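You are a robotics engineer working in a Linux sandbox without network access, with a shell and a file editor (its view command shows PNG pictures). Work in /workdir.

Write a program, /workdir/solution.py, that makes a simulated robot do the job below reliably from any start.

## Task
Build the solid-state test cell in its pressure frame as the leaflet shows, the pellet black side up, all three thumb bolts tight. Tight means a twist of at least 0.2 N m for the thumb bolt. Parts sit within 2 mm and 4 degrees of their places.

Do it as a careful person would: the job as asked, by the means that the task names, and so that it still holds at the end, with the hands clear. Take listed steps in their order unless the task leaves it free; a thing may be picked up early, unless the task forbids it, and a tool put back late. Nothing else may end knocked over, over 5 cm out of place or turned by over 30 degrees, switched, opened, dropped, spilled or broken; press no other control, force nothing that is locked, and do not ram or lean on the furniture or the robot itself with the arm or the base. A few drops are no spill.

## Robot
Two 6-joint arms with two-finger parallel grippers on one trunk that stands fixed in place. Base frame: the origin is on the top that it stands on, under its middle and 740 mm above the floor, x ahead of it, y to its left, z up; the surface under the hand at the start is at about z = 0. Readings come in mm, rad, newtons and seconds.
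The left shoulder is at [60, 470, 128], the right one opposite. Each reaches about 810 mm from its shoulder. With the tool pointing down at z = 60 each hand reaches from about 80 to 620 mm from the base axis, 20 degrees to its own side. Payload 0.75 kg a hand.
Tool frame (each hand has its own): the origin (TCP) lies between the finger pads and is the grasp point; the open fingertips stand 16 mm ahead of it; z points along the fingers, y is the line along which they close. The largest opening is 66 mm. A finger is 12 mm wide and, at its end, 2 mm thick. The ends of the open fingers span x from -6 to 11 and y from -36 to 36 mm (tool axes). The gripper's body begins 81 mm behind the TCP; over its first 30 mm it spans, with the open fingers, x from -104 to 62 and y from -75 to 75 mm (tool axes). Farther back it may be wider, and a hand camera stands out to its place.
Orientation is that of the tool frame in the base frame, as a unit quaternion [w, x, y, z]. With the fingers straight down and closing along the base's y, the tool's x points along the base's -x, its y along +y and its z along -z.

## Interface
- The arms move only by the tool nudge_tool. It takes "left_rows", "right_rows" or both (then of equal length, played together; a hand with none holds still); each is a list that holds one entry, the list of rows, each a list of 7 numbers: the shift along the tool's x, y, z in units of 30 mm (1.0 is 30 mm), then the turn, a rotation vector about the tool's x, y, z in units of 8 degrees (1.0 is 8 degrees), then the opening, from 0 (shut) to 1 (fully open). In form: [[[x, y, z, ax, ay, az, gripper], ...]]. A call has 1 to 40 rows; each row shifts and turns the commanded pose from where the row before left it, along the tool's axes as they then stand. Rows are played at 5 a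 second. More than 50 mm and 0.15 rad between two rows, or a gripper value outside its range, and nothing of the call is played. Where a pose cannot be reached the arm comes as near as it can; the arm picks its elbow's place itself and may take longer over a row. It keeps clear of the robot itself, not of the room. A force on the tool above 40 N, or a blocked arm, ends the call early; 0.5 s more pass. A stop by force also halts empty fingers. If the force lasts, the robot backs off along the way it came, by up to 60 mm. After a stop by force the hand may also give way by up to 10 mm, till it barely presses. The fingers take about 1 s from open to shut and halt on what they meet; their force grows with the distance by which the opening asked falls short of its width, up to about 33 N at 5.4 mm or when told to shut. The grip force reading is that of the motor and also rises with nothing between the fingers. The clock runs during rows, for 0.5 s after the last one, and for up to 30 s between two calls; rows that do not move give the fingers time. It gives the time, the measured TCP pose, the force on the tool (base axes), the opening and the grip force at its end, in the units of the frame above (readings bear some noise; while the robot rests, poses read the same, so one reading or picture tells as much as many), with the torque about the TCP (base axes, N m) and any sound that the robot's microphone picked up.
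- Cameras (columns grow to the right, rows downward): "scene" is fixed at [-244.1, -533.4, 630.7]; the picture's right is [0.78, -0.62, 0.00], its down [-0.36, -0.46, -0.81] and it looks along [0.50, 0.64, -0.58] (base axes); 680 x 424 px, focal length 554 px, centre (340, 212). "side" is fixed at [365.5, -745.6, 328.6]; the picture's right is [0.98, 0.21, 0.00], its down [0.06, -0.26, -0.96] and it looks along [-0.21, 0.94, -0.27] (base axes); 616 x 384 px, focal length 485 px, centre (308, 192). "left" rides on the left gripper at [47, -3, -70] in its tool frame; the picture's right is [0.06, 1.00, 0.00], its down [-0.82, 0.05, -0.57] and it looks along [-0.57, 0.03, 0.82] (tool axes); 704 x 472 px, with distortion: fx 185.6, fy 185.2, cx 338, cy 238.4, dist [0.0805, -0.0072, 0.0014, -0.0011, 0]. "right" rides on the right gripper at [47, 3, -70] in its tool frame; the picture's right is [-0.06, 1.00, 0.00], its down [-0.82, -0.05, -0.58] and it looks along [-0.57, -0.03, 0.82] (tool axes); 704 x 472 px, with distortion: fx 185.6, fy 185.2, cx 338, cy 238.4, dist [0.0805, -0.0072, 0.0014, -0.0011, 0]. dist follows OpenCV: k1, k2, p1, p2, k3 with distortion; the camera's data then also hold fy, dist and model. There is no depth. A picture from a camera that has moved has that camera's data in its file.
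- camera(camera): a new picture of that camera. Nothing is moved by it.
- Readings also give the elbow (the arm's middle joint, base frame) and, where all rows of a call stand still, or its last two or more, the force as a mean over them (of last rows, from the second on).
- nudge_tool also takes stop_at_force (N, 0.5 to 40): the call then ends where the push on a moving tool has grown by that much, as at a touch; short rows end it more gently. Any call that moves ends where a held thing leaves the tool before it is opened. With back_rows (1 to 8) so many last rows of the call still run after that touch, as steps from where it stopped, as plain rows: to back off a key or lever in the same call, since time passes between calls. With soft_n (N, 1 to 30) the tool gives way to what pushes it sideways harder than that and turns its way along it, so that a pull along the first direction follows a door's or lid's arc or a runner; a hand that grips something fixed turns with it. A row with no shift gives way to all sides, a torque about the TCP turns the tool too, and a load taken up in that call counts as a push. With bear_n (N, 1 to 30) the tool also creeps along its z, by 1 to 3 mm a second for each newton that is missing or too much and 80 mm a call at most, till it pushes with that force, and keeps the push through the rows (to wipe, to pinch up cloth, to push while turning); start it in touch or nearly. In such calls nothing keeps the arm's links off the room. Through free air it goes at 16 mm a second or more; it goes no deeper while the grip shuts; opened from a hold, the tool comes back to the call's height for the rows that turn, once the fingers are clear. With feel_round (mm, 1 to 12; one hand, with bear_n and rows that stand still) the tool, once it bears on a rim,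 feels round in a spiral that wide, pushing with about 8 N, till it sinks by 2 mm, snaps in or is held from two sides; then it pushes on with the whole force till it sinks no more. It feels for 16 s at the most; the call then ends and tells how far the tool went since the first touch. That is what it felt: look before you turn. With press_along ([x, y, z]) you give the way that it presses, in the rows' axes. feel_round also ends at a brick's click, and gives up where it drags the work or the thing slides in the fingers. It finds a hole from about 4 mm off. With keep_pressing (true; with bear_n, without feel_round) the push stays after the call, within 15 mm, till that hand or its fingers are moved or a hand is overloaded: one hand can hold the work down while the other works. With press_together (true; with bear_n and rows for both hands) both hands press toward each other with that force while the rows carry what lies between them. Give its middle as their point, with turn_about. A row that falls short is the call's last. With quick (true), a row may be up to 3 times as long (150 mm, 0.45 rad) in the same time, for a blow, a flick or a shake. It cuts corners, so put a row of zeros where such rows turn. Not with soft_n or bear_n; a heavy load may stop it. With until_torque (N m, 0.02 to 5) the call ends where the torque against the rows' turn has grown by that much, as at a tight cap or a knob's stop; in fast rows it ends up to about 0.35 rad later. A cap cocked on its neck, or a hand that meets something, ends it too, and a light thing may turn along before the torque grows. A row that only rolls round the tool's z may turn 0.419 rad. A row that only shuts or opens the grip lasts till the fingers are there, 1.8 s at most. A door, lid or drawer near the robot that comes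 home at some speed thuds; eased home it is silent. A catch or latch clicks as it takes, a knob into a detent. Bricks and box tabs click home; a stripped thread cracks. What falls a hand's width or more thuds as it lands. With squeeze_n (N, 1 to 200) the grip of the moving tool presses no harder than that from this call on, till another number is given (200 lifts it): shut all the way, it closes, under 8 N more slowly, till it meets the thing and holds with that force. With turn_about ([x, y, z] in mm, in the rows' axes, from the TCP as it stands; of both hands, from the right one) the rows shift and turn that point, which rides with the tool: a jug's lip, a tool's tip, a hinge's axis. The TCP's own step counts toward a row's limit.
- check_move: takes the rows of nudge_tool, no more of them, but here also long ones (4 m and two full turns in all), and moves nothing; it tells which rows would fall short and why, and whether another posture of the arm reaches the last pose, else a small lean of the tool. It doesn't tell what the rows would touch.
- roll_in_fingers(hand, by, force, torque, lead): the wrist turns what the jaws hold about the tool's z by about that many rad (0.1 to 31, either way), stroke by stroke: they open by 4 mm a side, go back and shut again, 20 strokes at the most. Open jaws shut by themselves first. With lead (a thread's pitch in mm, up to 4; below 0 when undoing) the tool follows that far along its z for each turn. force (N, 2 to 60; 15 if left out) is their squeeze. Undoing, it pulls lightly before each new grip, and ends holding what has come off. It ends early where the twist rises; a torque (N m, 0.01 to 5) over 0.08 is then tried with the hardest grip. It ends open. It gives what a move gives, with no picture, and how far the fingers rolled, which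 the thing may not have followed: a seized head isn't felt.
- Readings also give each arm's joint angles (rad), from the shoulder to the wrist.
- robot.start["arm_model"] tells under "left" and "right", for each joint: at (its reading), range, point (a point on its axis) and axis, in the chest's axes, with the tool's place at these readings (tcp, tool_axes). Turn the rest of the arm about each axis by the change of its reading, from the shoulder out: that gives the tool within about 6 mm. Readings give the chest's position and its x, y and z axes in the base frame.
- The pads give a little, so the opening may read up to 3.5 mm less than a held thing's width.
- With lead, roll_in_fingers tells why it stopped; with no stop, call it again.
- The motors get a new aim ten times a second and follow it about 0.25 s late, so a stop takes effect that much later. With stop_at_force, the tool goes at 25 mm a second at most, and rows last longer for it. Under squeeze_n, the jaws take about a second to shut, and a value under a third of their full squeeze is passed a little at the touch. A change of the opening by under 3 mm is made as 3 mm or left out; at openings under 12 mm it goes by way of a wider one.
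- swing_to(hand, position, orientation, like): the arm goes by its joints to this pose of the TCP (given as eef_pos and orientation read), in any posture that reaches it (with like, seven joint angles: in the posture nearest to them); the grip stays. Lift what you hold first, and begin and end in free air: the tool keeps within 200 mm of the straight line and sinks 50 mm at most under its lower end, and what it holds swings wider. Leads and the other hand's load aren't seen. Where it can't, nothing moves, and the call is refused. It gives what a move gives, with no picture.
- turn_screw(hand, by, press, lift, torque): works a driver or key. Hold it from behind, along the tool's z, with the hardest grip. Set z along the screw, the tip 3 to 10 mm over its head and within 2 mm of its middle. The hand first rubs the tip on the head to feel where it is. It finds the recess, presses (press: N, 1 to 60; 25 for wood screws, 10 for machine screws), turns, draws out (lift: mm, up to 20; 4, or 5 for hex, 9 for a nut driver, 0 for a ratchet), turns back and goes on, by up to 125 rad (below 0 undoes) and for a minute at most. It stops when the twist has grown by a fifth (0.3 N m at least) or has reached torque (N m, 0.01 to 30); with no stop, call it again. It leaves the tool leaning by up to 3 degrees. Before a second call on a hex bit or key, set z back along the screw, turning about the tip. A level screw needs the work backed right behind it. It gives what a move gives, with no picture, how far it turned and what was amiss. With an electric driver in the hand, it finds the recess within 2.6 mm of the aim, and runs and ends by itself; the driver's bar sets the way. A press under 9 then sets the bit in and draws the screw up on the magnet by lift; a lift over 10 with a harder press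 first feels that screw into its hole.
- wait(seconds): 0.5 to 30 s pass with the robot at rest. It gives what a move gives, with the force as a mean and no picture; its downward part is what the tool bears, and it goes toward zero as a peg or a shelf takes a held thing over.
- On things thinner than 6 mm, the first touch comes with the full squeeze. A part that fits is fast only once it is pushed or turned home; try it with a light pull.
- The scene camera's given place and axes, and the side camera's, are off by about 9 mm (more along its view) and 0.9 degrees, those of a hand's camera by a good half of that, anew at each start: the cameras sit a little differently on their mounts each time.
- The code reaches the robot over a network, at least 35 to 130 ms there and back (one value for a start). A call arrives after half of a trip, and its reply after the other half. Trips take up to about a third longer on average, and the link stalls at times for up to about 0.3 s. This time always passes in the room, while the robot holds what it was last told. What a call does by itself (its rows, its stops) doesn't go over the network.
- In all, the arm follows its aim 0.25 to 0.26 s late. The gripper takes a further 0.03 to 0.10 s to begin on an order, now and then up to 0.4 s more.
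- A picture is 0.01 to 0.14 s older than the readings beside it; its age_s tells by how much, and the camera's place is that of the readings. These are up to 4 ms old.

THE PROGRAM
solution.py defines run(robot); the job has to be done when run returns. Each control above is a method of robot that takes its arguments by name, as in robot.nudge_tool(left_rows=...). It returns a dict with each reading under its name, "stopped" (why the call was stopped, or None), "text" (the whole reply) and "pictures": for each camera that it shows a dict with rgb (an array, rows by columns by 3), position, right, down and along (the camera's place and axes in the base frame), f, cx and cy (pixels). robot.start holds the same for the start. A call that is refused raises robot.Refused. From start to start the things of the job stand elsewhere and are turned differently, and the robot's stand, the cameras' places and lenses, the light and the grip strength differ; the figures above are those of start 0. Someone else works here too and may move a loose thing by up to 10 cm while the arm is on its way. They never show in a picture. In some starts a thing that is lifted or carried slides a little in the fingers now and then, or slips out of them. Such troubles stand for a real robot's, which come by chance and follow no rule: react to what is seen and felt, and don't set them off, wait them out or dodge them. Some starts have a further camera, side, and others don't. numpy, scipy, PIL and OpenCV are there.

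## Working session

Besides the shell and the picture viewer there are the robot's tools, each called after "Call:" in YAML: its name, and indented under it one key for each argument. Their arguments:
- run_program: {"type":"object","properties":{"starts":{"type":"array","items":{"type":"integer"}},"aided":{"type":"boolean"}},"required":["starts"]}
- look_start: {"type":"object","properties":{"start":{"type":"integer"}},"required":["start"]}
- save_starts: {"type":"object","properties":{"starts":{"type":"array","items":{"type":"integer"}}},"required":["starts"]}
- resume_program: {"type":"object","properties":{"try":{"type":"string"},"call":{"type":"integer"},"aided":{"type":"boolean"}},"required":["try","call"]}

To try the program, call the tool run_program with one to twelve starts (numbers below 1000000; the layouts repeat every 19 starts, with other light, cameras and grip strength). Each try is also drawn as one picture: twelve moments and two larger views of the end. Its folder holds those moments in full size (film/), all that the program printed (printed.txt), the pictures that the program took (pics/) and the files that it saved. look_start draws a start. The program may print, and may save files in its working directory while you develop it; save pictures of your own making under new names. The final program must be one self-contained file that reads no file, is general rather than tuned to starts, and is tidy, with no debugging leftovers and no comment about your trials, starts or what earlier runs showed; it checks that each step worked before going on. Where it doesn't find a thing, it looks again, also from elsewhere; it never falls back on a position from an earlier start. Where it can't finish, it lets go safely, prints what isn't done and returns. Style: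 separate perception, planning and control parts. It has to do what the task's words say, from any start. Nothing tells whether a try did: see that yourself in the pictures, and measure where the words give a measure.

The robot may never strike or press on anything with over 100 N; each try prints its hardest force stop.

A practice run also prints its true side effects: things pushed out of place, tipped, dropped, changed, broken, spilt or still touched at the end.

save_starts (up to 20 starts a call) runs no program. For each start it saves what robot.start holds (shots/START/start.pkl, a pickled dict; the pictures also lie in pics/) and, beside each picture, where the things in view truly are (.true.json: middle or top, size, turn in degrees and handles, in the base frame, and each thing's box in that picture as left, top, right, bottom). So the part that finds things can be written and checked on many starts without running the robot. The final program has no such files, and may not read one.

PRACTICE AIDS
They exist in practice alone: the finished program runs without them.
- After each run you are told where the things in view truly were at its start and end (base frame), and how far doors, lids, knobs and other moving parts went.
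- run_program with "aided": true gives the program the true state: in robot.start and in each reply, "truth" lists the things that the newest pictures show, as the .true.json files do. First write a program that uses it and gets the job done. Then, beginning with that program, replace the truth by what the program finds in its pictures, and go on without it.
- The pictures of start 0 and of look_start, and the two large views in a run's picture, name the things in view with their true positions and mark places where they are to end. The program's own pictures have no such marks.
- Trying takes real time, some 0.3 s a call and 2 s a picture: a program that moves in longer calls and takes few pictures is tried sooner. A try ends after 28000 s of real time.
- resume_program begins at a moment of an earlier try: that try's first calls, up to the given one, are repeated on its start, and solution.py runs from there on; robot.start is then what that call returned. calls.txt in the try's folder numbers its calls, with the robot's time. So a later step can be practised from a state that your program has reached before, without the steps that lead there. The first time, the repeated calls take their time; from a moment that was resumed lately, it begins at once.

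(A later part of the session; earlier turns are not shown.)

Call:
run_program:
  starts: [76,77,80,81,83,85,86,87,88,89,91,93]

```text
start 76: the program ran to its end; ended at 1778 s after 1262 calls; force stops 0; side effects: none; picture: runs/027_start76/film.png
truly, at the start (base frame, mm): pressure frame base middle [244.0, 105.0, 11.0], turned 1.0 degrees; white insulator cup middle [195.0, 322.0, 7.0], turned -180.0 degrees; steel piston middle [198.0, 261.0, 19.0], turned 146.0 degrees; seal ring middle [324.0, 256.0, 24.0], turned -91.0 degrees; cell body middle [-4.0, 295.0, 19.0], turned 170.0 degrees; steel jacket middle [136.0, -28.0, 12.0], turned 67.0 degrees; cell pellet middle [325.0, 300.0, 25.0], turned -91.0 degrees; seal ring middle [323.0, 210.0, 24.0], turned -91.0 degrees; brass piston middle [318.0, 545.0, 12.0], turned -144.0 degrees; black insulator cap middle [391.0, -222.0, 7.0], turned -67.0 degrees; pressure plate middle [111.0, -152.0, 14.0], turned -51.0 degrees; spacer sleeve middle [252.0, -25.0, 54.0], turned -87.0 degrees; spacer sleeve middle [255.0, -77.0, 54.0], turned -87.0 degrees; spacer sleeve middle [258.0, -129.0, 54.0], turned -87.0 degrees; thumb bolt middle [299.0, -23.0, 63.0], turned -87.0 degrees; thumb bolt middle [304.0, -76.0, 63.0], turned -87.0 degrees
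truly, at the end (base frame, mm): pressure frame base middle [244.0, 105.0, 11.0], turned 0.0 degrees; white insulator cup middle [243.0, 106.0, 24.0], turned -146.0 degrees; steel piston middle [244.0, 106.0, 46.0], turned 178.0 degrees; seal ring middle [243.0, 106.0, 80.0], turned -107.0 degrees; cell body middle [243.0, 106.0, 61.0], turned -85.0 degrees; steel jacket middle [243.0, 106.0, 60.0], turned -7.0 degrees; seal ring middle [244.0, 106.0, 41.0], turned -74.0 degrees; brass piston middle [244.0, 106.0, 83.0], turned 140.0 degrees; black insulator cap middle [244.0, 106.0, 98.0], turned -20.0 degrees; pressure plate middle [253.0, 99.0, 115.0], turned -120.0 degrees; spacer sleeve middle [244.0, 150.0, 61.0], turned -149.0 degrees; spacer sleeve middle [205.0, 83.0, 61.0], turned -175.0 degrees; spacer sleeve middle [283.0, 83.0, 61.0], turned -46.0 degrees; thumb bolt middle [243.0, 150.0, 69.0], turned 34.0 degrees; thumb bolt middle [205.0, 83.0, 69.0], turned -34.0 degrees; thumb bolt middle [283.0, 83.0, 69.0], turned 32.0 degrees

start 77: the program ran to its end; ended at 1874 s after 1374 calls; force stops 0; side effects: none; picture: runs/027_start77/film.png
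truly, at the start (base frame, mm): pressure frame base middle [186.0, -66.0, 11.0], turned -82.0 degrees; white insulator cup middle [189.0, 56.0, 7.0], turned 18.0 degrees; steel piston middle [480.0, 173.0, 19.0], turned 80.0 degrees; seal ring middle [289.0, 118.0, 24.0], turned -99.0 degrees; cell body middle [397.0, 232.0, 19.0], turned 17.0 degrees; steel jacket middle [27.0, 134.0, 12.0], turned 56.0 degrees; cell pellet middle [296.0, 162.0, 25.0], turned -99.0 degrees; seal ring middle [282.0, 73.0, 24.0], turned -99.0 degrees; brass piston middle [203.0, 141.0, 12.0], turned -153.0 degrees; black insulator cap middle [300.0, -133.0, 7.0], turned 128.0 degrees; pressure plate middle [4.0, -272.0, 14.0], turned -81.0 degrees; spacer sleeve middle [177.0, -284.0, 54.0], turned -68.0 degrees; spacer sleeve middle [197.0, -332.0, 54.0], turned -68.0 degrees; spacer sleeve middle [216.0, -380.0, 54.0], turned -68.0 degrees; thumb bolt middle [221.0, -267.0, 63.0], turned -68.0 degrees; thumb bolt middle [242.0, -315.0, 63.0], turned -68.0 degrees
truly, at the end (base frame, mm): pressure frame base middle [187.0, -66.0, 11.0], turned -83.0 degrees; white insulator cup middle [186.0, -66.0, 24.0], turned 80.0 degrees; steel piston middle [186.0, -66.0, 46.0], turned 21.0 degrees; seal ring middle [186.0, -67.0, 80.0], turned 175.0 degrees; cell body middle [186.0, -67.0, 61.0], turned 62.0 degrees; steel jacket middle [186.0, -67.0, 60.0], turned 131.0 degrees; cell pellet middle [186.0, -66.0, 68.0], turned -171.0 degrees; seal ring middle [186.0, -66.0, 41.0], turned -99.0 degrees; brass piston middle [186.0, -67.0, 83.0], turned 132.0 degrees; black insulator cap middle [186.0, -67.0, 98.0], turned 145.0 degrees; pressure plate middle [182.0, -76.0, 115.0], turned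 157.0 degrees; spacer sleeve middle [169.0, -108.0, 61.0], turned -25.0 degrees; spacer sleeve middle [159.0, -30.0, 61.0], turned 21.0 degrees; spacer sleeve middle [231.0, -60.0, 61.0], turned -69.0 degrees; thumb bolt middle [231.0, -60.0, 69.0], turned 61.0 degrees; thumb bolt middle [169.0, -108.0, 69.0], turned 79.0 degrees
trouble: the upper seal ring has left the fingers

start 80: the program ran to its end; ended at 2136 s after 1563 calls; force stops 0; side effects: none; picture: runs/027_start80/film.png
truly, at the start (base frame, mm): pressure frame base middle [210.0, -86.0, 11.0], turned 146.0 degrees; white insulator cup middle [186.0, 81.0, 7.0], turned -14.0 degrees; steel piston middle [192.0, 316.0, 19.0], turned -7.0 degrees; seal ring middle [273.0, 89.0, 24.0], turned -91.0 degrees; cell body middle [-49.0, 221.0, 19.0], turned 150.0 degrees; steel jacket middle [74.0, 168.0, 12.0], turned -168.0 degrees; cell pellet middle [274.0, 133.0, 25.0], turned -91.0 degrees; seal ring middle [272.0, 43.0, 24.0], turned -91.0 degrees; brass piston middle [159.0, 165.0, 12.0], turned -6.0 degrees; black insulator cap middle [410.0, -360.0, 7.0], turned 177.0 degrees; pressure plate middle [-74.0, -165.0, 14.0], turned -109.0 degrees; spacer sleeve middle [232.0, -226.0, 54.0], turned -99.0 degrees; spacer sleeve middle [224.0, -278.0, 54.0], turned -99.0 degrees; spacer sleeve middle [215.0, -329.0, 54.0], turned -99.0 degrees; thumb bolt middle [278.0, -234.0, 63.0], turned -99.0 degrees; thumb bolt middle [271.0, -287.0, 63.0], turned -99.0 degrees
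truly, at the end (base frame, mm): pressure frame base middle [210.0, -87.0, 11.0], turned 146.0 degrees; white insulator cup middle [210.0, -86.0, 24.0], turned -16.0 degrees; steel piston middle [209.0, -86.0, 46.0], turned -39.0 degrees; seal ring middle [210.0, -86.0, 80.0], turned -81.0 degrees; cell body middle [210.0, -86.0, 61.0], turned -130.0 degrees; steel jacket middle [210.0, -86.0, 60.0], turned -79.0 degrees; seal ring middle [210.0, -86.0, 41.0], turned -107.0 degrees; brass piston middle [210.0, -86.0, 83.0], turned -9.0 degrees; black insulator cap middle [210.0, -86.0, 98.0], turned -82.0 degrees; pressure plate middle [222.0, -87.0, 115.0], turned -94.0 degrees; spacer sleeve middle [185.0, -124.0, 61.0], turned -27.0 degrees; spacer sleeve middle [255.0, -89.0, 61.0], turned -88.0 degrees; spacer sleeve middle [191.0, -46.0, 61.0], turned 4.0 degrees; thumb bolt middle [185.0, -124.0, 69.0], turned -34.0 degrees; thumb bolt middle [255.0, -89.0, 69.0], turned 20.0 degrees; thumb bolt middle [190.0, -46.0, 69.0], turned 68.0 degrees
trouble: the left arm was stopped: stopped in row 7 (left hand): the held thing left the tool; the commanded pose is now the measured one
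trouble: the upper seal ring has left the fingers
trouble: the upper seal ring has left the fingers
trouble: the right arm was stopped: stopped in row 6 (right hand): the held thing left the tool; the commanded pose is now the measured one

start 81: the program ran to its end; ended at 1616 s after 1233 calls; force stops 0; side effects: none; picture: runs/027_start81/film.png
truly, at the start (base frame, mm): pressure frame base middle [272.0, -32.0, 11.0], turned 102.0 degrees; white insulator cup middle [465.0, 249.0, 7.0], turned 84.0 degrees; steel piston middle [276.0, 159.0, 19.0], turned 139.0 degrees; seal ring middle [362.0, 171.0, 24.0], turned -98.0 degrees; cell body middle [88.0, -14.0, 19.0], turned 101.0 degrees; steel jacket middle [416.0, -26.0, 12.0], turned 80.0 degrees; cell pellet middle [368.0, 214.0, 25.0], turned -98.0 degrees; seal ring middle [356.0, 125.0, 24.0], turned -98.0 degrees; brass piston middle [360.0, 350.0, 12.0], turned 35.0 degrees; black insulator cap middle [195.0, -163.0, 7.0], turned -104.0 degrees; pressure plate middle [220.0, -365.0, 14.0], turned 133.0 degrees; spacer sleeve middle [352.0, -193.0, 54.0], turned -69.0 degrees; spacer sleeve middle [371.0, -242.0, 54.0], turned -69.0 degrees; spacer sleeve middle [389.0, -291.0, 54.0], turned -69.0 degrees; thumb bolt middle [396.0, -177.0, 63.0], turned -69.0 degrees; thumb bolt middle [417.0, -226.0, 63.0], turned -69.0 degrees
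truly, at the end (base frame, mm): pressure frame base middle [272.0, -32.0, 11.0], turned 102.0 degrees; white insulator cup middle [271.0, -32.0, 24.0], turned 23.0 degrees; steel piston middle [271.0, -33.0, 46.0], turned 136.0 degrees; seal ring middle [271.0, -33.0, 80.0], turned -119.0 degrees; cell body middle [271.0, -33.0, 61.0], turned -7.0 degrees; steel jacket middle [271.0, -33.0, 60.0], turned 92.0 degrees; seal ring middle [271.0, -33.0, 41.0], turned -119.0 degrees; brass piston middle [272.0, -33.0, 83.0], turned -9.0 degrees; black insulator cap middle [272.0, -33.0, 98.0], turned -129.0 degrees; pressure plate middle [279.0, -41.0, 115.0], turned -138.0 degrees; spacer sleeve middle [302.0, -66.0, 61.0], turned 20.0 degrees; spacer sleeve middle [228.0, -41.0, 61.0], turned -87.0 degrees; spacer sleeve middle [286.0, 10.0, 61.0], turned -41.0 degrees; thumb bolt middle [228.0, -41.0, 69.0], turned 66.0 degrees; thumb bolt middle [286.0, 11.0, 69.0], turned 79.0 degrees; thumb bolt middle [302.0, -66.0, 69.0], turned 102.0 degrees
trouble: the thumb bolt is not where it was

start 83: the program ran to its end; ended at 1763 s after 1266 calls; force stops 0; side effects: none; picture: runs/027_start83/film.png
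truly, at the start (base frame, mm): pressure frame base middle [284.0, 17.0, 11.0], turned 18.0 degrees; white insulator cup middle [163.0, 204.0, 7.0], turned -90.0 degrees; steel piston middle [46.0, 234.0, 19.0], turned 22.0 degrees; seal ring middle [319.0, 189.0, 24.0], turned -96.0 degrees; cell body middle [233.0, 276.0, 19.0], turned -80.0 degrees; steel jacket middle [406.0, -18.0, 12.0], turned 135.0 degrees; cell pellet middle [324.0, 233.0, 25.0], turned -96.0 degrees; seal ring middle [315.0, 144.0, 24.0], turned -96.0 degrees; brass piston middle [433.0, 380.0, 12.0], turned 176.0 degrees; black insulator cap middle [183.0, -143.0, 7.0], turned -101.0 degrees; pressure plate middle [241.0, -295.0, 14.0], turned 20.0 degrees; spacer sleeve middle [385.0, -119.0, 54.0], turned -92.0 degrees; spacer sleeve middle [383.0, -171.0, 54.0], turned -92.0 degrees; spacer sleeve middle [382.0, -223.0, 54.0], turned -92.0 degrees; thumb bolt middle [432.0, -121.0, 63.0], turned -92.0 degrees; thumb bolt middle [432.0, -174.0, 63.0], turned -92.0 degrees
truly, at the end (base frame, mm): pressure frame base middle [283.0, 17.0, 11.0], turned 18.0 degrees; white insulator cup middle [284.0, 17.0, 24.0], turned -74.0 degrees; steel piston middle [283.0, 16.0, 46.0], turned -6.0 degrees; seal ring middle [283.0, 16.0, 80.0], turned -111.0 degrees; cell body middle [283.0, 16.0, 61.0], turned -95.0 degrees; steel jacket middle [283.0, 17.0, 60.0], turned 136.0 degrees; seal ring middle [284.0, 16.0, 41.0], turned -141.0 degrees; brass piston middle [283.0, 16.0, 83.0], turned 131.0 degrees; black insulator cap middle [283.0, 17.0, 98.0], turned -116.0 degrees; pressure plate middle [280.0, 27.0, 115.0], turned 18.0 degrees; spacer sleeve middle [328.0, 8.0, 61.0], turned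 71.0 degrees; spacer sleeve middle [253.0, -16.0, 61.0], turned -47.0 degrees; spacer sleeve middle [270.0, 60.0, 61.0], turned -167.0 degrees; thumb bolt middle [253.0, -16.0, 69.0], turned 41.0 degrees; thumb bolt middle [328.0, 8.0, 69.0], turned 70.0 degrees; thumb bolt middle [269.0, 60.0, 69.0], turned 58.0 degrees
trouble: the left arm was stopped: stopped in row 5 (left hand): the held thing left the tool; the commanded pose is now the measured one
trouble: the left arm was stopped: stopped in row 3 (left hand): the held thing left the tool; the commanded pose is now the measured one
trouble: the lower seal ring has left the fingers

start 85: the program ran to its end; ended at 2101 s after 1553 calls; force stops 0; side effects: none; picture: runs/027_start85/film.png
truly, at the start (base frame, mm): pressure frame base middle [154.0, -108.0, 11.0], turned -153.0 degrees; white insulator cup middle [-72.0, -84.0, 7.0], turned -56.0 degrees; steel piston middle [-20.0, 182.0, 19.0], turned -12.0 degrees; seal ring middle [271.0, 113.0, 24.0], turned -123.0 degrees; cell body middle [112.0, 31.0, 19.0], turned 114.0 degrees; steel jacket middle [292.0, -43.0, 12.0], turned -162.0 degrees; cell pellet middle [295.0, 150.0, 25.0], turned -123.0 degrees; seal ring middle [246.0, 74.0, 24.0], turned -123.0 degrees; brass piston middle [466.0, 100.0, 12.0], turned 166.0 degrees; black insulator cap middle [357.0, -233.0, 7.0], turned 158.0 degrees; pressure plate middle [4.0, -306.0, 14.0], turned -52.0 degrees; spacer sleeve middle [254.0, -355.0, 54.0], turned -102.0 degrees; spacer sleeve middle [244.0, -406.0, 54.0], turned -102.0 degrees; spacer sleeve middle [233.0, -457.0, 54.0], turned -102.0 degrees; thumb bolt middle [300.0, -365.0, 63.0], turned -102.0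 degrees; thumb bolt middle [291.0, -418.0, 63.0], turned -102.0 degrees
truly, at the end (base frame, mm): pressure frame base middle [154.0, -109.0, 11.0], turned -153.0 degrees; white insulator cup middle [154.0, -109.0, 24.0], turned -18.0 degrees; steel piston middle [154.0, -109.0, 46.0], turned -176.0 degrees; seal ring middle [155.0, -109.0, 80.0], turned -105.0 degrees; cell body middle [155.0, -109.0, 61.0], turned 143.0 degrees; steel jacket middle [155.0, -109.0, 60.0], turned 151.0 degrees; seal ring middle [154.0, -109.0, 41.0], turned -62.0 degrees; brass piston middle [155.0, -109.0, 83.0], turned 104.0 degrees; black insulator cap middle [155.0, -109.0, 98.0], turned 22.0 degrees; pressure plate middle [159.0, -119.0, 115.0], turned -153.0 degrees; spacer sleeve middle [109.0, -106.0, 61.0], turned -105.0 degrees; spacer sleeve middle [174.0, -149.0, 61.0], turned 3.0 degrees; spacer sleeve middle [179.0, -71.0, 61.0], turned -27.0 degrees; thumb bolt middle [174.0, -149.0, 69.0], turned 73.0 degrees; thumb bolt middle [109.0, -106.0, 69.0], turned 150.0 degrees; thumb bolt middle [179.0, -71.0, 69.0], turned 59.0 degrees
trouble: the upper seal ring has left the fingers

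start 86: the program ran to its end; ended at 1593 s after 1008 calls; force stops 0; side effects: none; picture: runs/027_start86/film.png
truly, at the start (base frame, mm): pressure frame base middle [341.0, -12.0, 11.0], turned -113.0 degrees; white insulator cup middle [148.0, -66.0, 7.0], turned -15.0 degrees; steel piston middle [237.0, 168.0, 19.0], turned -168.0 degrees; seal ring middle [350.0, 179.0, 24.0], turned -90.0 degrees; cell body middle [91.0, -5.0, 19.0], turned -93.0 degrees; steel jacket middle [196.0, 56.0, 12.0], turned 65.0 degrees; cell pellet middle [350.0, 223.0, 25.0], turned -90.0 degrees; seal ring middle [350.0, 133.0, 24.0], turned -90.0 degrees; brass piston middle [500.0, 212.0, 12.0], turned 117.0 degrees; black insulator cap middle [80.0, -137.0, 7.0], turned 74.0 degrees; pressure plate middle [201.0, -359.0, 14.0], turned -100.0 degrees; spacer sleeve middle [324.0, -224.0, 54.0], turned -67.0 degrees; spacer sleeve middle [344.0, -271.0, 54.0], turned -67.0 degrees; spacer sleeve middle [365.0, -319.0, 54.0], turned -67.0 degrees; thumb bolt middle [367.0, -205.0, 63.0], turned -67.0 degrees; thumb bolt middle [389.0, -253.0, 63.0], turned -67.0 degrees
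truly, at the end (base frame, mm): pressure frame base middle [341.0, -12.0, 11.0], turned -113.0 degrees; white insulator cup middle [341.0, -12.0, 24.0], turned 30.0 degrees; steel piston middle [341.0, -12.0, 46.0], turned -169.0 degrees; seal ring middle [342.0, -11.0, 81.0], turned -104.0 degrees; cell body middle [341.0, -12.0, 62.0], turned -109.0 degrees; steel jacket middle [341.0, -11.0, 61.0], turned 50.0 degrees; cell pellet middle [342.0, -12.0, 68.0], turned -104.0 degrees; seal ring middle [341.0, -12.0, 41.0], turned -104.0 degrees; brass piston middle [479.0, 215.0, 16.0], turned 80.0 degrees; black insulator cap middle [80.0, -137.0, 7.0], turned 74.0 degrees; pressure plate middle [201.0, -359.0, 14.0], turned -100.0 degrees; spacer sleeve middle [324.0, -224.0, 54.0], turned -67.0 degrees; spacer sleeve middle [344.0, -271.0, 54.0], turned -67.0 degrees; spacer sleeve middle [365.0, -319.0, 54.0], turned -67.0 degrees; thumb bolt middle [367.0, -205.0, 63.0], turned -67.0 degrees; thumb bolt middle [389.0, -253.0, 63.0], turned -67.0 degrees
trouble: the left arm was stopped: stopped in row 6 (left hand): the held thing left the tool; the commanded pose is now the measured one
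trouble: the brass piston can't be found
trouble: the brass piston is not where it was
trouble: the brass piston can't be found
trouble: the brass piston is not where it was
trouble: the brass piston can't be found
trouble: the brass piston is not where it was
trouble: the brass piston can't be found
trouble: the brass piston is not where it was
Stopped because the brass piston is not where it was. Not done: fit the brass piston, fit the black cap, fit the spacer sleeve, fit the spacer sleeve, fit the spacer sleeve, fit the pressure plate, fit the thumb bolt, fit the thumb bolt, fit the thumb bolt, tighten a thumb bolt, tighten a thumb bolt, tighten a thumb bolt.

start 87: the program ran to its end; ended at 492 s after 352 calls; force stops 0; side effects: none; picture: runs/027_start87/film.png
truly, at the start (base frame, mm): pressure frame base middle [177.0, -76.0, 11.0], turned -170.0 degrees; white insulator cup middle [46.0, 242.0, 7.0], turned 150.0 degrees; steel piston middle [330.0, 239.0, 19.0], turned 158.0 degrees; seal ring middle [200.0, 114.0, 24.0], turned -90.0 degrees; cell body middle [229.0, 313.0, 19.0], turned -124.0 degrees; steel jacket middle [-66.0, 168.0, 12.0], turned 12.0 degrees; cell pellet middle [200.0, 158.0, 25.0], turned -90.0 degrees; seal ring middle [200.0, 68.0, 24.0], turned -90.0 degrees; brass piston middle [104.0, 138.0, 12.0], turned 173.0 degrees; black insulator cap middle [87.0, 44.0, 7.0], turned 110.0 degrees; pressure plate middle [-37.0, -327.0, 14.0], turned 175.0 degrees; spacer sleeve middle [161.0, -227.0, 54.0], turned -112.0 degrees; spacer sleeve middle [141.0, -275.0, 54.0], turned -112.0 degrees; spacer sleeve middle [122.0, -323.0, 54.0], turned -112.0 degrees; thumb bolt middle [204.0, -245.0, 63.0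], turned -112.0 degrees; thumb bolt middle [186.0, -295.0, 63.0], turned -112.0 degrees
truly, at the end (base frame, mm): pressure frame base middle [177.0, -76.0, 11.0], turned -170.0 degrees; white insulator cup middle [177.0, -76.0, 24.0], turned -150.0 degrees; steel piston middle [177.0, -76.0, 46.0], turned 114.0 degrees; seal ring middle [200.0, 114.0, 24.0], turned -90.0 degrees; cell body middle [177.0, -77.0, 62.0], turned -49.0 degrees; steel jacket middle [-90.0, 164.0, 12.0], turned 19.0 degrees; cell pellet middle [200.0, 158.0, 25.0], turned -90.0 degrees; seal ring middle [177.0, -76.0, 41.0], turned -116.0 degrees; brass piston middle [104.0, 138.0, 12.0], turned 173.0 degrees; black insulator cap middle [87.0, 44.0, 7.0], turned 110.0 degrees; pressure plate middle [-37.0, -327.0, 14.0], turned 175.0 degrees; spacer sleeve middle [161.0, -227.0, 54.0], turned -112.0 degrees; spacer sleeve middle [141.0, -275.0, 54.0], turned -112.0 degrees; spacer sleeve middle [122.0, -323.0, 54.0], turned -112.0 degrees; thumb bolt middle [204.0, -245.0, 63.0], turned -112.0 degrees; thumb bolt middle [186.0, -295.0, 63.0], turned -112.0 degrees
trouble: the steel jacket is not where it was
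trouble: no arm can bring the steel jacket to its place
trouble: no arm can bring the steel jacket to its place
trouble: no arm can bring the steel jacket to its place
trouble: no arm can bring the steel jacket to its place
trouble: no arm can bring the steel jacket to its place
trouble: no arm can bring the steel jacket to its place
trouble: no arm can bring the steel jacket to its place
trouble: no arm can bring the steel jacket to its place
Stopped because no arm can bring the steel jacket to its place. Not done: fit the steel jacket, fit the pellet, fit the upper seal ring, fit the brass piston, fit the black cap, fit the spacer sleeve, fit the spacer sleeve, fit the spacer sleeve, fit the pressure plate, fit the thumb bolt, fit the thumb bolt, fit the thumb bolt, tighten a thumb bolt, tighten a thumb bolt, tighten a thumb bolt.

start 88: the program ran to its end; ended at 1953 s after 1397 calls; force stops 0; side effects: none; picture: runs/027_start88/film.png
truly, at the start (base frame, mm): pressure frame base middle [140.0, 78.0, 11.0], turned 23.0 degrees; white insulator cup middle [-18.0, 104.0, 7.0], turned 158.0 degrees; steel piston middle [94.0, -92.0, 19.0], turned 114.0 degrees; seal ring middle [276.0, 244.0, 24.0], turned -93.0 degrees; cell body middle [188.0, 426.0, 19.0], turned 0.0 degrees; steel jacket middle [221.0, -58.0, 12.0], turned 16.0 degrees; cell pellet middle [279.0, 288.0, 25.0], turned -93.0 degrees; seal ring middle [274.0, 198.0, 24.0], turned -93.0 degrees; brass piston middle [139.0, 333.0, 12.0], turned 53.0 degrees; black insulator cap middle [335.0, -318.0, 7.0], turned 1.0 degrees; pressure plate middle [176.0, -219.0, 14.0], turned 32.0 degrees; spacer sleeve middle [303.0, -43.0, 54.0], turned -89.0 degrees; spacer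 sleeve middle [305.0, -95.0, 54.0], turned -89.0 degrees; spacer sleeve middle [306.0, -147.0, 54.0], turned -89.0 degrees; thumb bolt middle [350.0, -43.0, 63.0], turned -89.0 degrees; thumb bolt middle [353.0, -96.0, 63.0], turned -89.0 degrees
truly, at the end (base frame, mm): pressure frame base middle [140.0, 79.0, 11.0], turned 23.0 degrees; white insulator cup middle [140.0, 78.0, 24.0], turned -178.0 degrees; steel piston middle [140.0, 78.0, 46.0], turned 112.0 degrees; seal ring middle [140.0, 78.0, 80.0], turned -51.0 degrees; cell body middle [140.0, 78.0, 61.0], turned -16.0 degrees; steel jacket middle [140.0, 78.0, 60.0], turned -43.0 degrees; cell pellet middle [140.0, 78.0, 68.0], turned -49.0 degrees; seal ring middle [140.0, 78.0, 41.0], turned -49.0 degrees; brass piston middle [140.0, 78.0, 83.0], turned 114.0 degrees; pressure plate middle [151.0, 77.0, 115.0], turned -97.0 degrees; spacer sleeve middle [123.0, 120.0, 61.0], turned -147.0 degrees; spacer sleeve middle [113.0, 43.0, 61.0], turned 169.0 degrees; spacer sleeve middle [185.0, 73.0, 61.0], turned 13.0 degrees; thumb bolt middle [123.0, 120.0, 69.0], turned -31.0 degrees; thumb bolt middle [113.0, 43.0, 69.0], turned -94.0 degrees; thumb bolt middle [185.0, 73.0, 69.0], turned 91.0 degrees
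trouble: the white cup is not where it was

start 89: the program ran to its end; ended at 1877 s after 1347 calls; force stops 0; side effects: none; picture: runs/027_start89/film.png
truly, at the start (base frame, mm): pressure frame base middle [199.0, -55.0, 11.0], turned -5.0 degrees; white insulator cup middle [182.0, 82.0, 7.0], turned 103.0 degrees; steel piston middle [29.0, 151.0, 19.0], turned 45.0 degrees; seal ring middle [328.0, 121.0, 24.0], turned -94.0 degrees; cell body middle [210.0, 350.0, 19.0], turned -123.0 degrees; steel jacket middle [226.0, 205.0, 12.0], turned 130.0 degrees; cell pellet middle [331.0, 165.0, 25.0], turned -94.0 degrees; seal ring middle [326.0, 75.0, 24.0], turned -94.0 degrees; brass piston middle [200.0, 281.0, 12.0], turned -8.0 degrees; black insulator cap middle [81.0, 81.0, 7.0], turned -151.0 degrees; pressure plate middle [149.0, -204.0, 14.0], turned 100.0 degrees; spacer sleeve middle [304.0, -225.0, 54.0], turned -95.0 degrees; spacer sleeve middle [299.0, -277.0, 54.0], turned -95.0 degrees; spacer sleeve middle [295.0, -329.0, 54.0], turned -95.0 degrees; thumb bolt middle [350.0, -230.0, 63.0], turned -95.0 degrees; thumb bolt middle [348.0, -282.0, 63.0], turned -95.0 degrees
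truly, at the end (base frame, mm): pressure frame base middle [199.0, -56.0, 11.0], turned -5.0 degrees; white insulator cup middle [198.0, -56.0, 24.0], turned 162.0 degrees; steel piston middle [198.0, -56.0, 46.0], turned 91.0 degrees; seal ring middle [198.0, -56.0, 80.0], turned -68.0 degrees; cell body middle [198.0, -56.0, 61.0], turned -92.0 degrees; steel jacket middle [198.0, -56.0, 60.0], turned -169.0 degrees; seal ring middle [198.0, -57.0, 41.0], turned -18.0 degrees; brass piston middle [198.0, -56.0, 83.0], turned 38.0 degrees; black insulator cap middle [199.0, -56.0, 98.0], turned -92.0 degrees; pressure plate middle [189.0, -60.0, 115.0], turned 115.0 degrees; spacer sleeve middle [236.0, -81.0, 61.0], turned 39.0 degrees; spacer sleeve middle [158.0, -75.0, 61.0], turned -82.0 degrees; spacer sleeve middle [203.0, -11.0, 61.0], turned -34.0 degrees; thumb bolt middle [236.0, -81.0, 69.0], turned 35.0 degrees; thumb bolt middle [203.0, -11.0, 69.0], turned 55.0 degrees; thumb bolt middle [158.0, -75.0, 69.0], turned -17.0 degrees
trouble: the lower seal ring has left the fingers
trouble: the left arm was stopped: stopped in row 4 (left hand): the held thing left the tool; the commanded pose is now the measured one

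start 91: the program ran to its end; ended at 1952 s after 2055 calls; force stops 0; side effects: none; picture: runs/027_start91/film.png
truly, at the start (base frame, mm): pressure frame base middle [233.0, 55.0, 11.0], turned -92.0 degrees; white insulator cup middle [90.0, 127.0, 7.0], turned 110.0 degrees; steel piston middle [-44.0, 178.0, 19.0], turned -55.0 degrees; seal ring middle [281.0, 216.0, 24.0], turned -100.0 degrees; cell body middle [143.0, 209.0, 19.0], turned 129.0 degrees; steel jacket middle [406.0, 243.0, 12.0], turned 83.0 degrees; cell pellet middle [289.0, 259.0, 25.0], turned -100.0 degrees; seal ring middle [273.0, 170.0, 24.0], turned -100.0 degrees; brass piston middle [166.0, 346.0, 12.0], turned 132.0 degrees; black insulator cap middle [161.0, -77.0, 7.0], turned 58.0 degrees; pressure plate middle [71.0, -237.0, 14.0], turned 52.0 degrees; spacer sleeve middle [215.0, -211.0, 54.0], turned -72.0 degrees; spacer sleeve middle [231.0, -260.0, 54.0], turned -72.0 degrees; spacer sleeve middle [247.0, -310.0, 54.0], turned -72.0 degrees; thumb bolt middle [259.0, -197.0, 63.0], turned -72.0 degrees; thumb bolt middle [277.0, -247.0, 63.0], turned -72.0 degrees
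truly, at the end (base frame, mm): pressure frame base middle [233.0, 54.0, 11.0], turned -92.0 degrees; white insulator cup middle [233.0, 54.0, 24.0], turned 54.0 degrees; steel piston middle [233.0, 54.0, 46.0], turned -126.0 degrees; seal ring middle [281.0, 215.0, 24.0], turned -100.0 degrees; cell body middle [146.0, 208.0, 19.0], turned 124.0 degrees; steel jacket middle [406.0, 243.0, 12.0], turned 83.0 degrees; cell pellet middle [289.0, 259.0, 25.0], turned -100.0 degrees; seal ring middle [233.0, 53.0, 41.0], turned -93.0 degrees; brass piston middle [166.0, 346.0, 12.0], turned 132.0 degrees; black insulator cap middle [161.0, -77.0, 7.0], turned 58.0 degrees; pressure plate middle [71.0, -237.0, 14.0], turned 52.0 degrees; spacer sleeve middle [215.0, -211.0, 54.0], turned -72.0 degrees; spacer sleeve middle [231.0, -260.0, 54.0], turned -72.0 degrees; spacer sleeve middle [247.0, -310.0, 54.0], turned -72.0 degrees; thumb bolt middle [259.0, -197.0, 63.0], turned -72.0 degrees; thumb bolt middle [277.0, -247.0, 63.0], turned -72.0 degrees
trouble: the cell body won't go in
trouble: the cell body won't go in
trouble: the cell body won't go in
trouble: the cell body won't go in
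trouble: the cell body won't go in
trouble: the cell body won't go in
trouble: the cell body won't go in
trouble: the cell body won't go in
trouble: the cell body won't go in
Stopped because the cell body won't go in. Not done: fit the cell body, fit the steel jacket, fit the pellet, fit the upper seal ring, fit the brass piston, fit the black cap, fit the spacer sleeve, fit the spacer sleeve, fit the spacer sleeve, fit the pressure plate, fit the thumb bolt, fit the thumb bolt, fit the thumb bolt, tighten a thumb bolt, tighten a thumb bolt, tighten a thumb bolt.

start 93: the program ran to its end; ended at 864 s after 711 calls; force stops 0; side effects: tc pellet is still touched; picture: runs/027_start93/film.png
truly, at the start (base frame, mm): pressure frame base middle [159.0, -12.0, 11.0], turned -71.0 degrees; white insulator cup middle [112.0, 173.0, 7.0], turned 66.0 degrees; steel piston middle [293.0, -1.0, 19.0], turned 160.0 degrees; seal ring middle [265.0, 234.0, 24.0], turned -81.0 degrees; cell body middle [92.0, 331.0, 19.0], turned -36.0 degrees; steel jacket middle [174.0, 131.0, 12.0], turned -1.0 degrees; cell pellet middle [258.0, 277.0, 25.0], turned -81.0 degrees; seal ring middle [272.0, 188.0, 24.0], turned -81.0 degrees; brass piston middle [287.0, 60.0, 12.0], turned 107.0 degrees; black insulator cap middle [319.0, -74.0, 7.0], turned -110.0 degrees; pressure plate middle [-27.0, -166.0, 14.0], turned -87.0 degrees; spacer sleeve middle [182.0, -165.0, 54.0], turned -73.0 degrees; spacer sleeve middle [198.0, -215.0, 54.0], turned -73.0 degrees; spacer sleeve middle [213.0, -264.0, 54.0], turned -73.0 degrees; thumb bolt middle [227.0, -152.0, 63.0], turned -73.0 degrees; thumb bolt middle [245.0, -202.0, 63.0], turned -73.0 degrees
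truly, at the end (base frame, mm): pressure frame base middle [159.0, -12.0, 11.0], turned -71.0 degrees; white insulator cup middle [159.0, -12.0, 24.0], turned 67.0 degrees; steel piston middle [160.0, -12.0, 46.0], turned 90.0 degrees; seal ring middle [265.0, 234.0, 24.0], turned -81.0 degrees; cell body middle [160.0, -12.0, 62.0], turned 27.0 degrees; steel jacket middle [160.0, -12.0, 61.0], turned 72.0 degrees; cell pellet middle [205.0, 123.0, 14.0], turned -97.0 degrees; seal ring middle [160.0, -12.0, 41.0], turned -165.0 degrees; brass piston middle [287.0, 60.0, 12.0], turned 107.0 degrees; black insulator cap middle [319.0, -74.0, 7.0], turned -110.0 degrees; pressure plate middle [-27.0, -166.0, 14.0], turned -87.0 degrees; spacer sleeve middle [182.0, -165.0, 54.0], turned -73.0 degrees; spacer sleeve middle [198.0, -215.0, 54.0], turned -73.0 degrees; spacer sleeve middle [213.0, -264.0, 54.0], turned -73.0 degrees; thumb bolt middle [227.0, -152.0, 63.0], turned -73.0 degrees; thumb bolt middle [245.0, -202.0, 63.0], turned -73.0 degrees
trouble: the right hand is held back by something
trouble: a pose is out of the right arm's reach
trouble: a pose is out of the right arm's reach
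trouble: a pose is out of the right arm's reach
trouble: a pose is out of the right arm's reach
trouble: a pose is out of the right arm's reach
trouble: a pose is out of the right arm's reach
trouble: a pose is out of the right arm's reach
trouble: a pose is out of the right arm's reach
Stopped because a pose is out of the right arm's reach. Not done: fit the pellet, fit the upper seal ring, fit the brass piston, fit the black cap, fit the spacer sleeve, fit the spacer sleeve, fit the spacer sleeve, fit the pressure plate, fit the thumb bolt, fit the thumb bolt, fit the thumb bolt, tighten a thumb bolt, tighten a thumb bolt, tighten a thumb bolt.
```

```bash
cd /workdir; cp -r src tmp/src_027; grep -h -A12 "RECHECK" runs/027_start76/notes.txt | grep "torque\|RECHECK\|turn" | cut -c1-200; grep -h "torque " runs/027_start*/notes.txt | grep -v STOP | cut -c1-160 | head -50
```

```text
1716 RECHECK
1729 STOP stopped in row 3 (left hand): the torque grew by the amount asked; the commanded pose is now the measured one
1729   turn True 171 [-0.08, 0.0, -0.09] [0.78, 0.31, 0.47] 25.0
1740   torque True -1.2:0.16 -2.9:0.20 -4.6:0.26 -6.2:0.31 -7.9:0.36 -9.5:0.39 -9.8:0.06
1745 RECHECK
1759 STOP stopped in row 9 (left hand): the torque grew by the amount asked; the commanded pose is now the measured one
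1759   turn True 135 [-0.01, -0.04, -0.1] [0.32, -0.68, 0.29] 25.4
1767   torque True -0.9:0.37 -2.8:0.45 -2.9:0.08
1378   torque True -1.4:0.18 -2.9:0.19 -4.6:0.27 -6.4:0.24 -7.9:0.30 -9.6:0.30 -11.5:0.31 -13.1:0.30 -14.8:0.32 -16.4:0.25 -18.5:0.25 -20.1:0.22 -21.9:0.19 -23.
1542   torque True -0.2:0.01 -1.5:0.19 -3.1:0.18 -4.7:0.19 -6.3:0.25 -8.1:0.24 -10.0:0.29 -11.6:0.30 -13.3:0.28 -15.1:0.33 -16.5:0.29 -18.5:0.36 -19.9:0.32 -21.
1705   torque True -1.4:0.15 -2.9:0.22 -4.8:0.26 -6.3:0.22 -8.0:0.26 -9.5:0.29 -11.4:0.32 -12.9:0.34 -14.9:0.34 -16.2:0.28 -18.1:0.29 -20.1:0.31 -21.6:0.27 -23.
1740   torque True -1.2:0.16 -2.9:0.20 -4.6:0.26 -6.2:0.31 -7.9:0.36 -9.5:0.39 -9.8:0.06
1767   torque True -0.9:0.37 -2.8:0.45 -2.9:0.08
1382   torque True -1.0:0.19 -2.6:0.22 -4.6:0.24 -6.1:0.26 -7.7:0.27 -9.7:0.29 -11.1:0.33 -12.6:0.33 -14.1:0.37 -16.2:0.38 -16.3:-0.09
1557   torque True -1.3:0.22 -2.7:0.20 -4.5:0.21 -6.1:0.25 -8.0:0.26 -9.6:0.31 -11.2:0.27 -13.1:0.29 -14.8:0.31 -16.1:0.26 -18.0:0.26 -20.1:0.21 -21.5:0.22 -23.
1787   torque True 0.1:-0.01 -0.7:0.18 -2.4:0.23 -4.3:0.29 -6.0:0.26 -7.5:0.25 -9.1:0.32 -11.2:0.32 -12.5:0.37 -14.5:0.37 -15.7:0.35 -17.6:0.31 -19.5:0.33 -21.0
1832   torque True -0.8:0.37 -2.4:0.32 -4.3:0.32 -5.9:0.27 -7.5:0.31 -9.4:0.24 -11.4:0.21 -12.7:0.24 -14.5:0.29 -16.1:0.31 -17.7:0.35 -19.3:0.42 -19.4:0.06
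1861   torque True -0.1:-0.02 0.0:0.00 -0.7:0.27 -2.6:0.25 -4.4:0.28 -5.8:0.36 -7.4:0.41 -7.5:0.02
1633   torque True -1.3:0.19 -2.9:0.19 -4.7:0.14 -6.3:0.17 -7.9:0.18 -9.8:0.22 -11.3:0.25 -13.2:0.25 -15.0:0.25 -16.4:0.25 -18.1:0.31 -20.1:0.29 -21.3:0.36 -23.
1832   torque True -1.1:0.26 -2.4:0.30 -4.2:0.29 -6.1:0.31 -7.8:0.33 -9.5:0.33 -11.3:0.36 -12.6:0.38 -12.8:-0.03
2030   torque True -1.4:0.22 -2.9:0.20 -4.6:0.21 -6.6:0.25 -7.8:0.22 -9.5:0.29 -11.4:0.29 -13.1:0.35 -14.9:0.36 -16.3:0.35 -18.1:0.36 -19.8:0.37 -21.3:0.33 -23.
2095   torque True -0.7:0.30 -2.4:0.34 -4.1:0.37 -5.9:0.37 -7.5:0.32 -9.3:0.30 -11.2:0.28 -12.8:0.30 -14.6:0.26 -16.5:0.25 -18.5:0.18 -20.2:0.17 -21.9:0.21 -23.
2124   torque True -0.8:0.18 -2.8:0.12 -4.5:0.16 -6.2:0.18 -8.0:0.23 -9.2:0.25 -11.0:0.32 -13.2:0.34 -14.3:0.40 -14.5:0.04
1207   torque True -0.2:0.01 -1.2:0.18 -2.9:0.15 -4.8:0.21 -6.3:0.22 -8.1:0.27 -9.7:0.24 -11.5:0.30 -13.0:0.32 -14.8:0.28 -16.8:0.27 -18.4:0.30 -20.2:0.24 -21.7
1369   torque True -1.2:0.14 -3.0:0.23 -4.6:0.19 -6.3:0.23 -8.1:0.27 -9.6:0.16 -11.6:0.16 -13.2:0.15 -14.7:0.19 -16.7:0.28 -18.0:0.31 -20.1:0.27 -21.6:0.29 -23.
1541   torque True -1.3:0.18 -2.7:0.18 -4.6:0.24 -6.3:0.28 -7.6:0.26 -9.5:0.33 -11.0:0.33 -12.7:0.34 -14.4:0.37 -16.0:0.39 -16.3:0.04
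1579   torque True 0.0:-0.04 -1.6:0.12 -3.1:0.10 -4.9:0.21 -6.4:0.27 -8.0:0.30 -9.9:0.32 -11.2:0.40 -11.6:-0.05
1605   torque True -1.6:0.21 -2.9:0.27 -4.7:0.30 -6.4:0.35 -8.0:0.39 -8.3:0.09
1334   torque True -0.2:-0.02 -0.2:-0.01 -0.2:-0.03 -1.0:0.23 -2.7:0.25 -4.2:0.30 -6.3:0.30 -7.6:0.32 -9.5:0.33 -11.3:0.33 -13.0:0.38 -13.2:-0.01
1509   torque True -0.2:-0.01 -1.1:0.22 -2.9:0.21 -4.6:0.24 -6.1:0.27 -8.0:0.25 -9.7:0.29 -11.2:0.27 -13.0:0.30 -14.7:0.33 -16.1:0.36 -18.2:0.38 -18.3:-0.02
1671   torque True -1.3:0.16 -2.8:0.21 -4.6:0.20 -6.2:0.21 -7.8:0.24 -9.7:0.21 -11.4:0.16 -13.1:0.18 -15.0:0.21 -16.4:0.23 -18.0:0.24 -19.9:0.30 -21.4:0.28 -23.
1714   torque True -1.2:0.23 -2.7:0.23 -4.3:0.19 -6.4:0.13 -8.0:0.20 -9.8:0.20 -11.2:0.25 -12.8:0.31 -14.8:0.31 -16.1:0.37 -17.9:0.35 -19.5:0.40 -19.7:0.02
1751   torque True 0.1:-0.05 0.1:-0.03 -1.2:0.27 -3.0:0.25 -4.4:0.26 -6.5:0.20 -8.1:0.22 -9.7:0.18 -11.6:0.16 -13.2:0.17 -14.9:0.25 -16.3:0.26 -18.0:0.35 -19.8:
1601   torque True -1.3:0.16 -2.8:0.18 -4.8:0.23 -6.0:0.21 -8.1:0.23 -9.4:0.29 -11.4:0.26 -13.4:0.27 -14.8:0.30 -16.6:0.25 -18.1:0.24 -20.2:0.17 -21.6:0.17 -23.
1852   torque True 0.2:0.00 0.2:0.02 -1.3:0.22 -2.8:0.26 -4.7:0.25 -6.5:0.30 -8.1:0.29 -9.7:0.26 -11.3:0.28 -13.0:0.25 -14.9:0.27 -16.8:0.20 -18.5:0.15 -20.2:0.
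2017   torque True -0.9:0.21 -2.9:0.25 -4.4:0.21 -6.0:0.26 -7.6:0.29 -9.3:0.29 -11.5:0.27 -12.8:0.26 -14.7:0.21 -16.6:0.20 -18.4:0.18 -20.0:0.16 -21.5:0.23 -23.
2055   torque True 0.2:0.02 -1.0:0.21 -2.6:0.21 -4.4:0.21 -6.0:0.30 -7.7:0.34 -9.3:0.36 -11.1:0.36 -12.6:0.38 -12.7:0.00
2087   torque True 0.4:0.02 0.3:-0.01 -0.8:0.19 -2.8:0.23 -4.4:0.32 -5.8:0.33 -7.4:0.37 -9.3:0.43 -9.4:0.13
1376   torque True -1.0:0.17 -2.6:0.19 -4.2:0.21 -5.7:0.18 -7.4:0.26 -9.0:0.25 -10.9:0.30 -12.6:0.32 -14.4:0.28 -16.0:0.28 -17.6:0.28 -19.4:0.26 -21.4:0.28 -23.
1695   torque True 0.3:0.00 -1.3:0.24 -2.8:0.26 -4.0:0.20 -6.1:0.30 -7.7:0.33 -9.5:0.31 -11.2:0.29 -12.9:0.26 -14.7:0.26 -16.2:0.22 -18.3:0.22 -19.9:0.24 -21.5:
1867   torque True -1.5:0.21 -3.0:0.21 -4.6:0.26 -6.2:0.25 -8.0:0.32 -9.5:0.31 -11.6:0.34 -13.1:0.28 -14.8:0.27 -16.6:0.29 -18.2:0.23 -19.9:0.21 -21.7:0.19 -23.
1908   torque True 0.3:0.02 0.2:0.01 -1.0:0.07 -2.7:0.22 -4.6:0.17 -6.5:0.16 -8.1:0.22 -9.4:0.29 -11.2:0.30 -12.7:0.34 -14.5:0.34 -16.2:0.39 -16.3:0.09
1940   torque True 0.0:-0.01 -0.3:-0.02 -0.9:0.12 -2.4:0.23 -4.5:0.29 -5.7:0.31 -7.5:0.37 -9.4:0.38 -9.5:0.11
1299   torque True -1.6:0.18 -2.8:0.21 -4.7:0.19 -6.0:0.22 -7.9:0.19 -9.3:0.24 -11.1:0.24 -12.8:0.23 -14.5:0.27 -16.3:0.25 -18.1:0.32 -19.6:0.32 -21.6:0.29 -23.
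1480   torque True -1.1:0.21 -2.6:0.19 -4.2:0.21 -6.3:0.21 -7.7:0.23 -9.3:0.25 -11.3:0.29 -12.6:0.33 -14.7:0.34 -16.0:0.32 -18.1:0.29 -19.9:0.28 -21.3:0.26 -23.
1750   torque True 0.1:0.02 -1.2:0.19 -3.1:0.17 -4.3:0.18 -6.5:0.11 -7.9:0.15 -9.7:0.17 -11.3:0.24 -13.2:0.20 -14.5:0.23 -16.4:0.25 -17.9:0.25 -20.1:0.30 -21.6:
1818   torque True -1.4:0.23 -2.8:0.23 -4.4:0.28 -6.4:0.19 -7.9:0.25 -9.7:0.20 -11.4:0.15 -13.0:0.16 -14.9:0.17 -16.5:0.20 -18.2:0.20 -19.8:0.20 -21.8:0.28 -22.
1865   torque True -0.7:0.21 -2.7:0.22 -4.3:0.19 -5.9:0.21 -7.6:0.16 -9.8:0.19 -11.2:0.22 -13.0:0.23 -14.5:0.24 -16.0:0.27 -18.0:0.29 -19.2:0.37 -21.5:0.34 -23.
```

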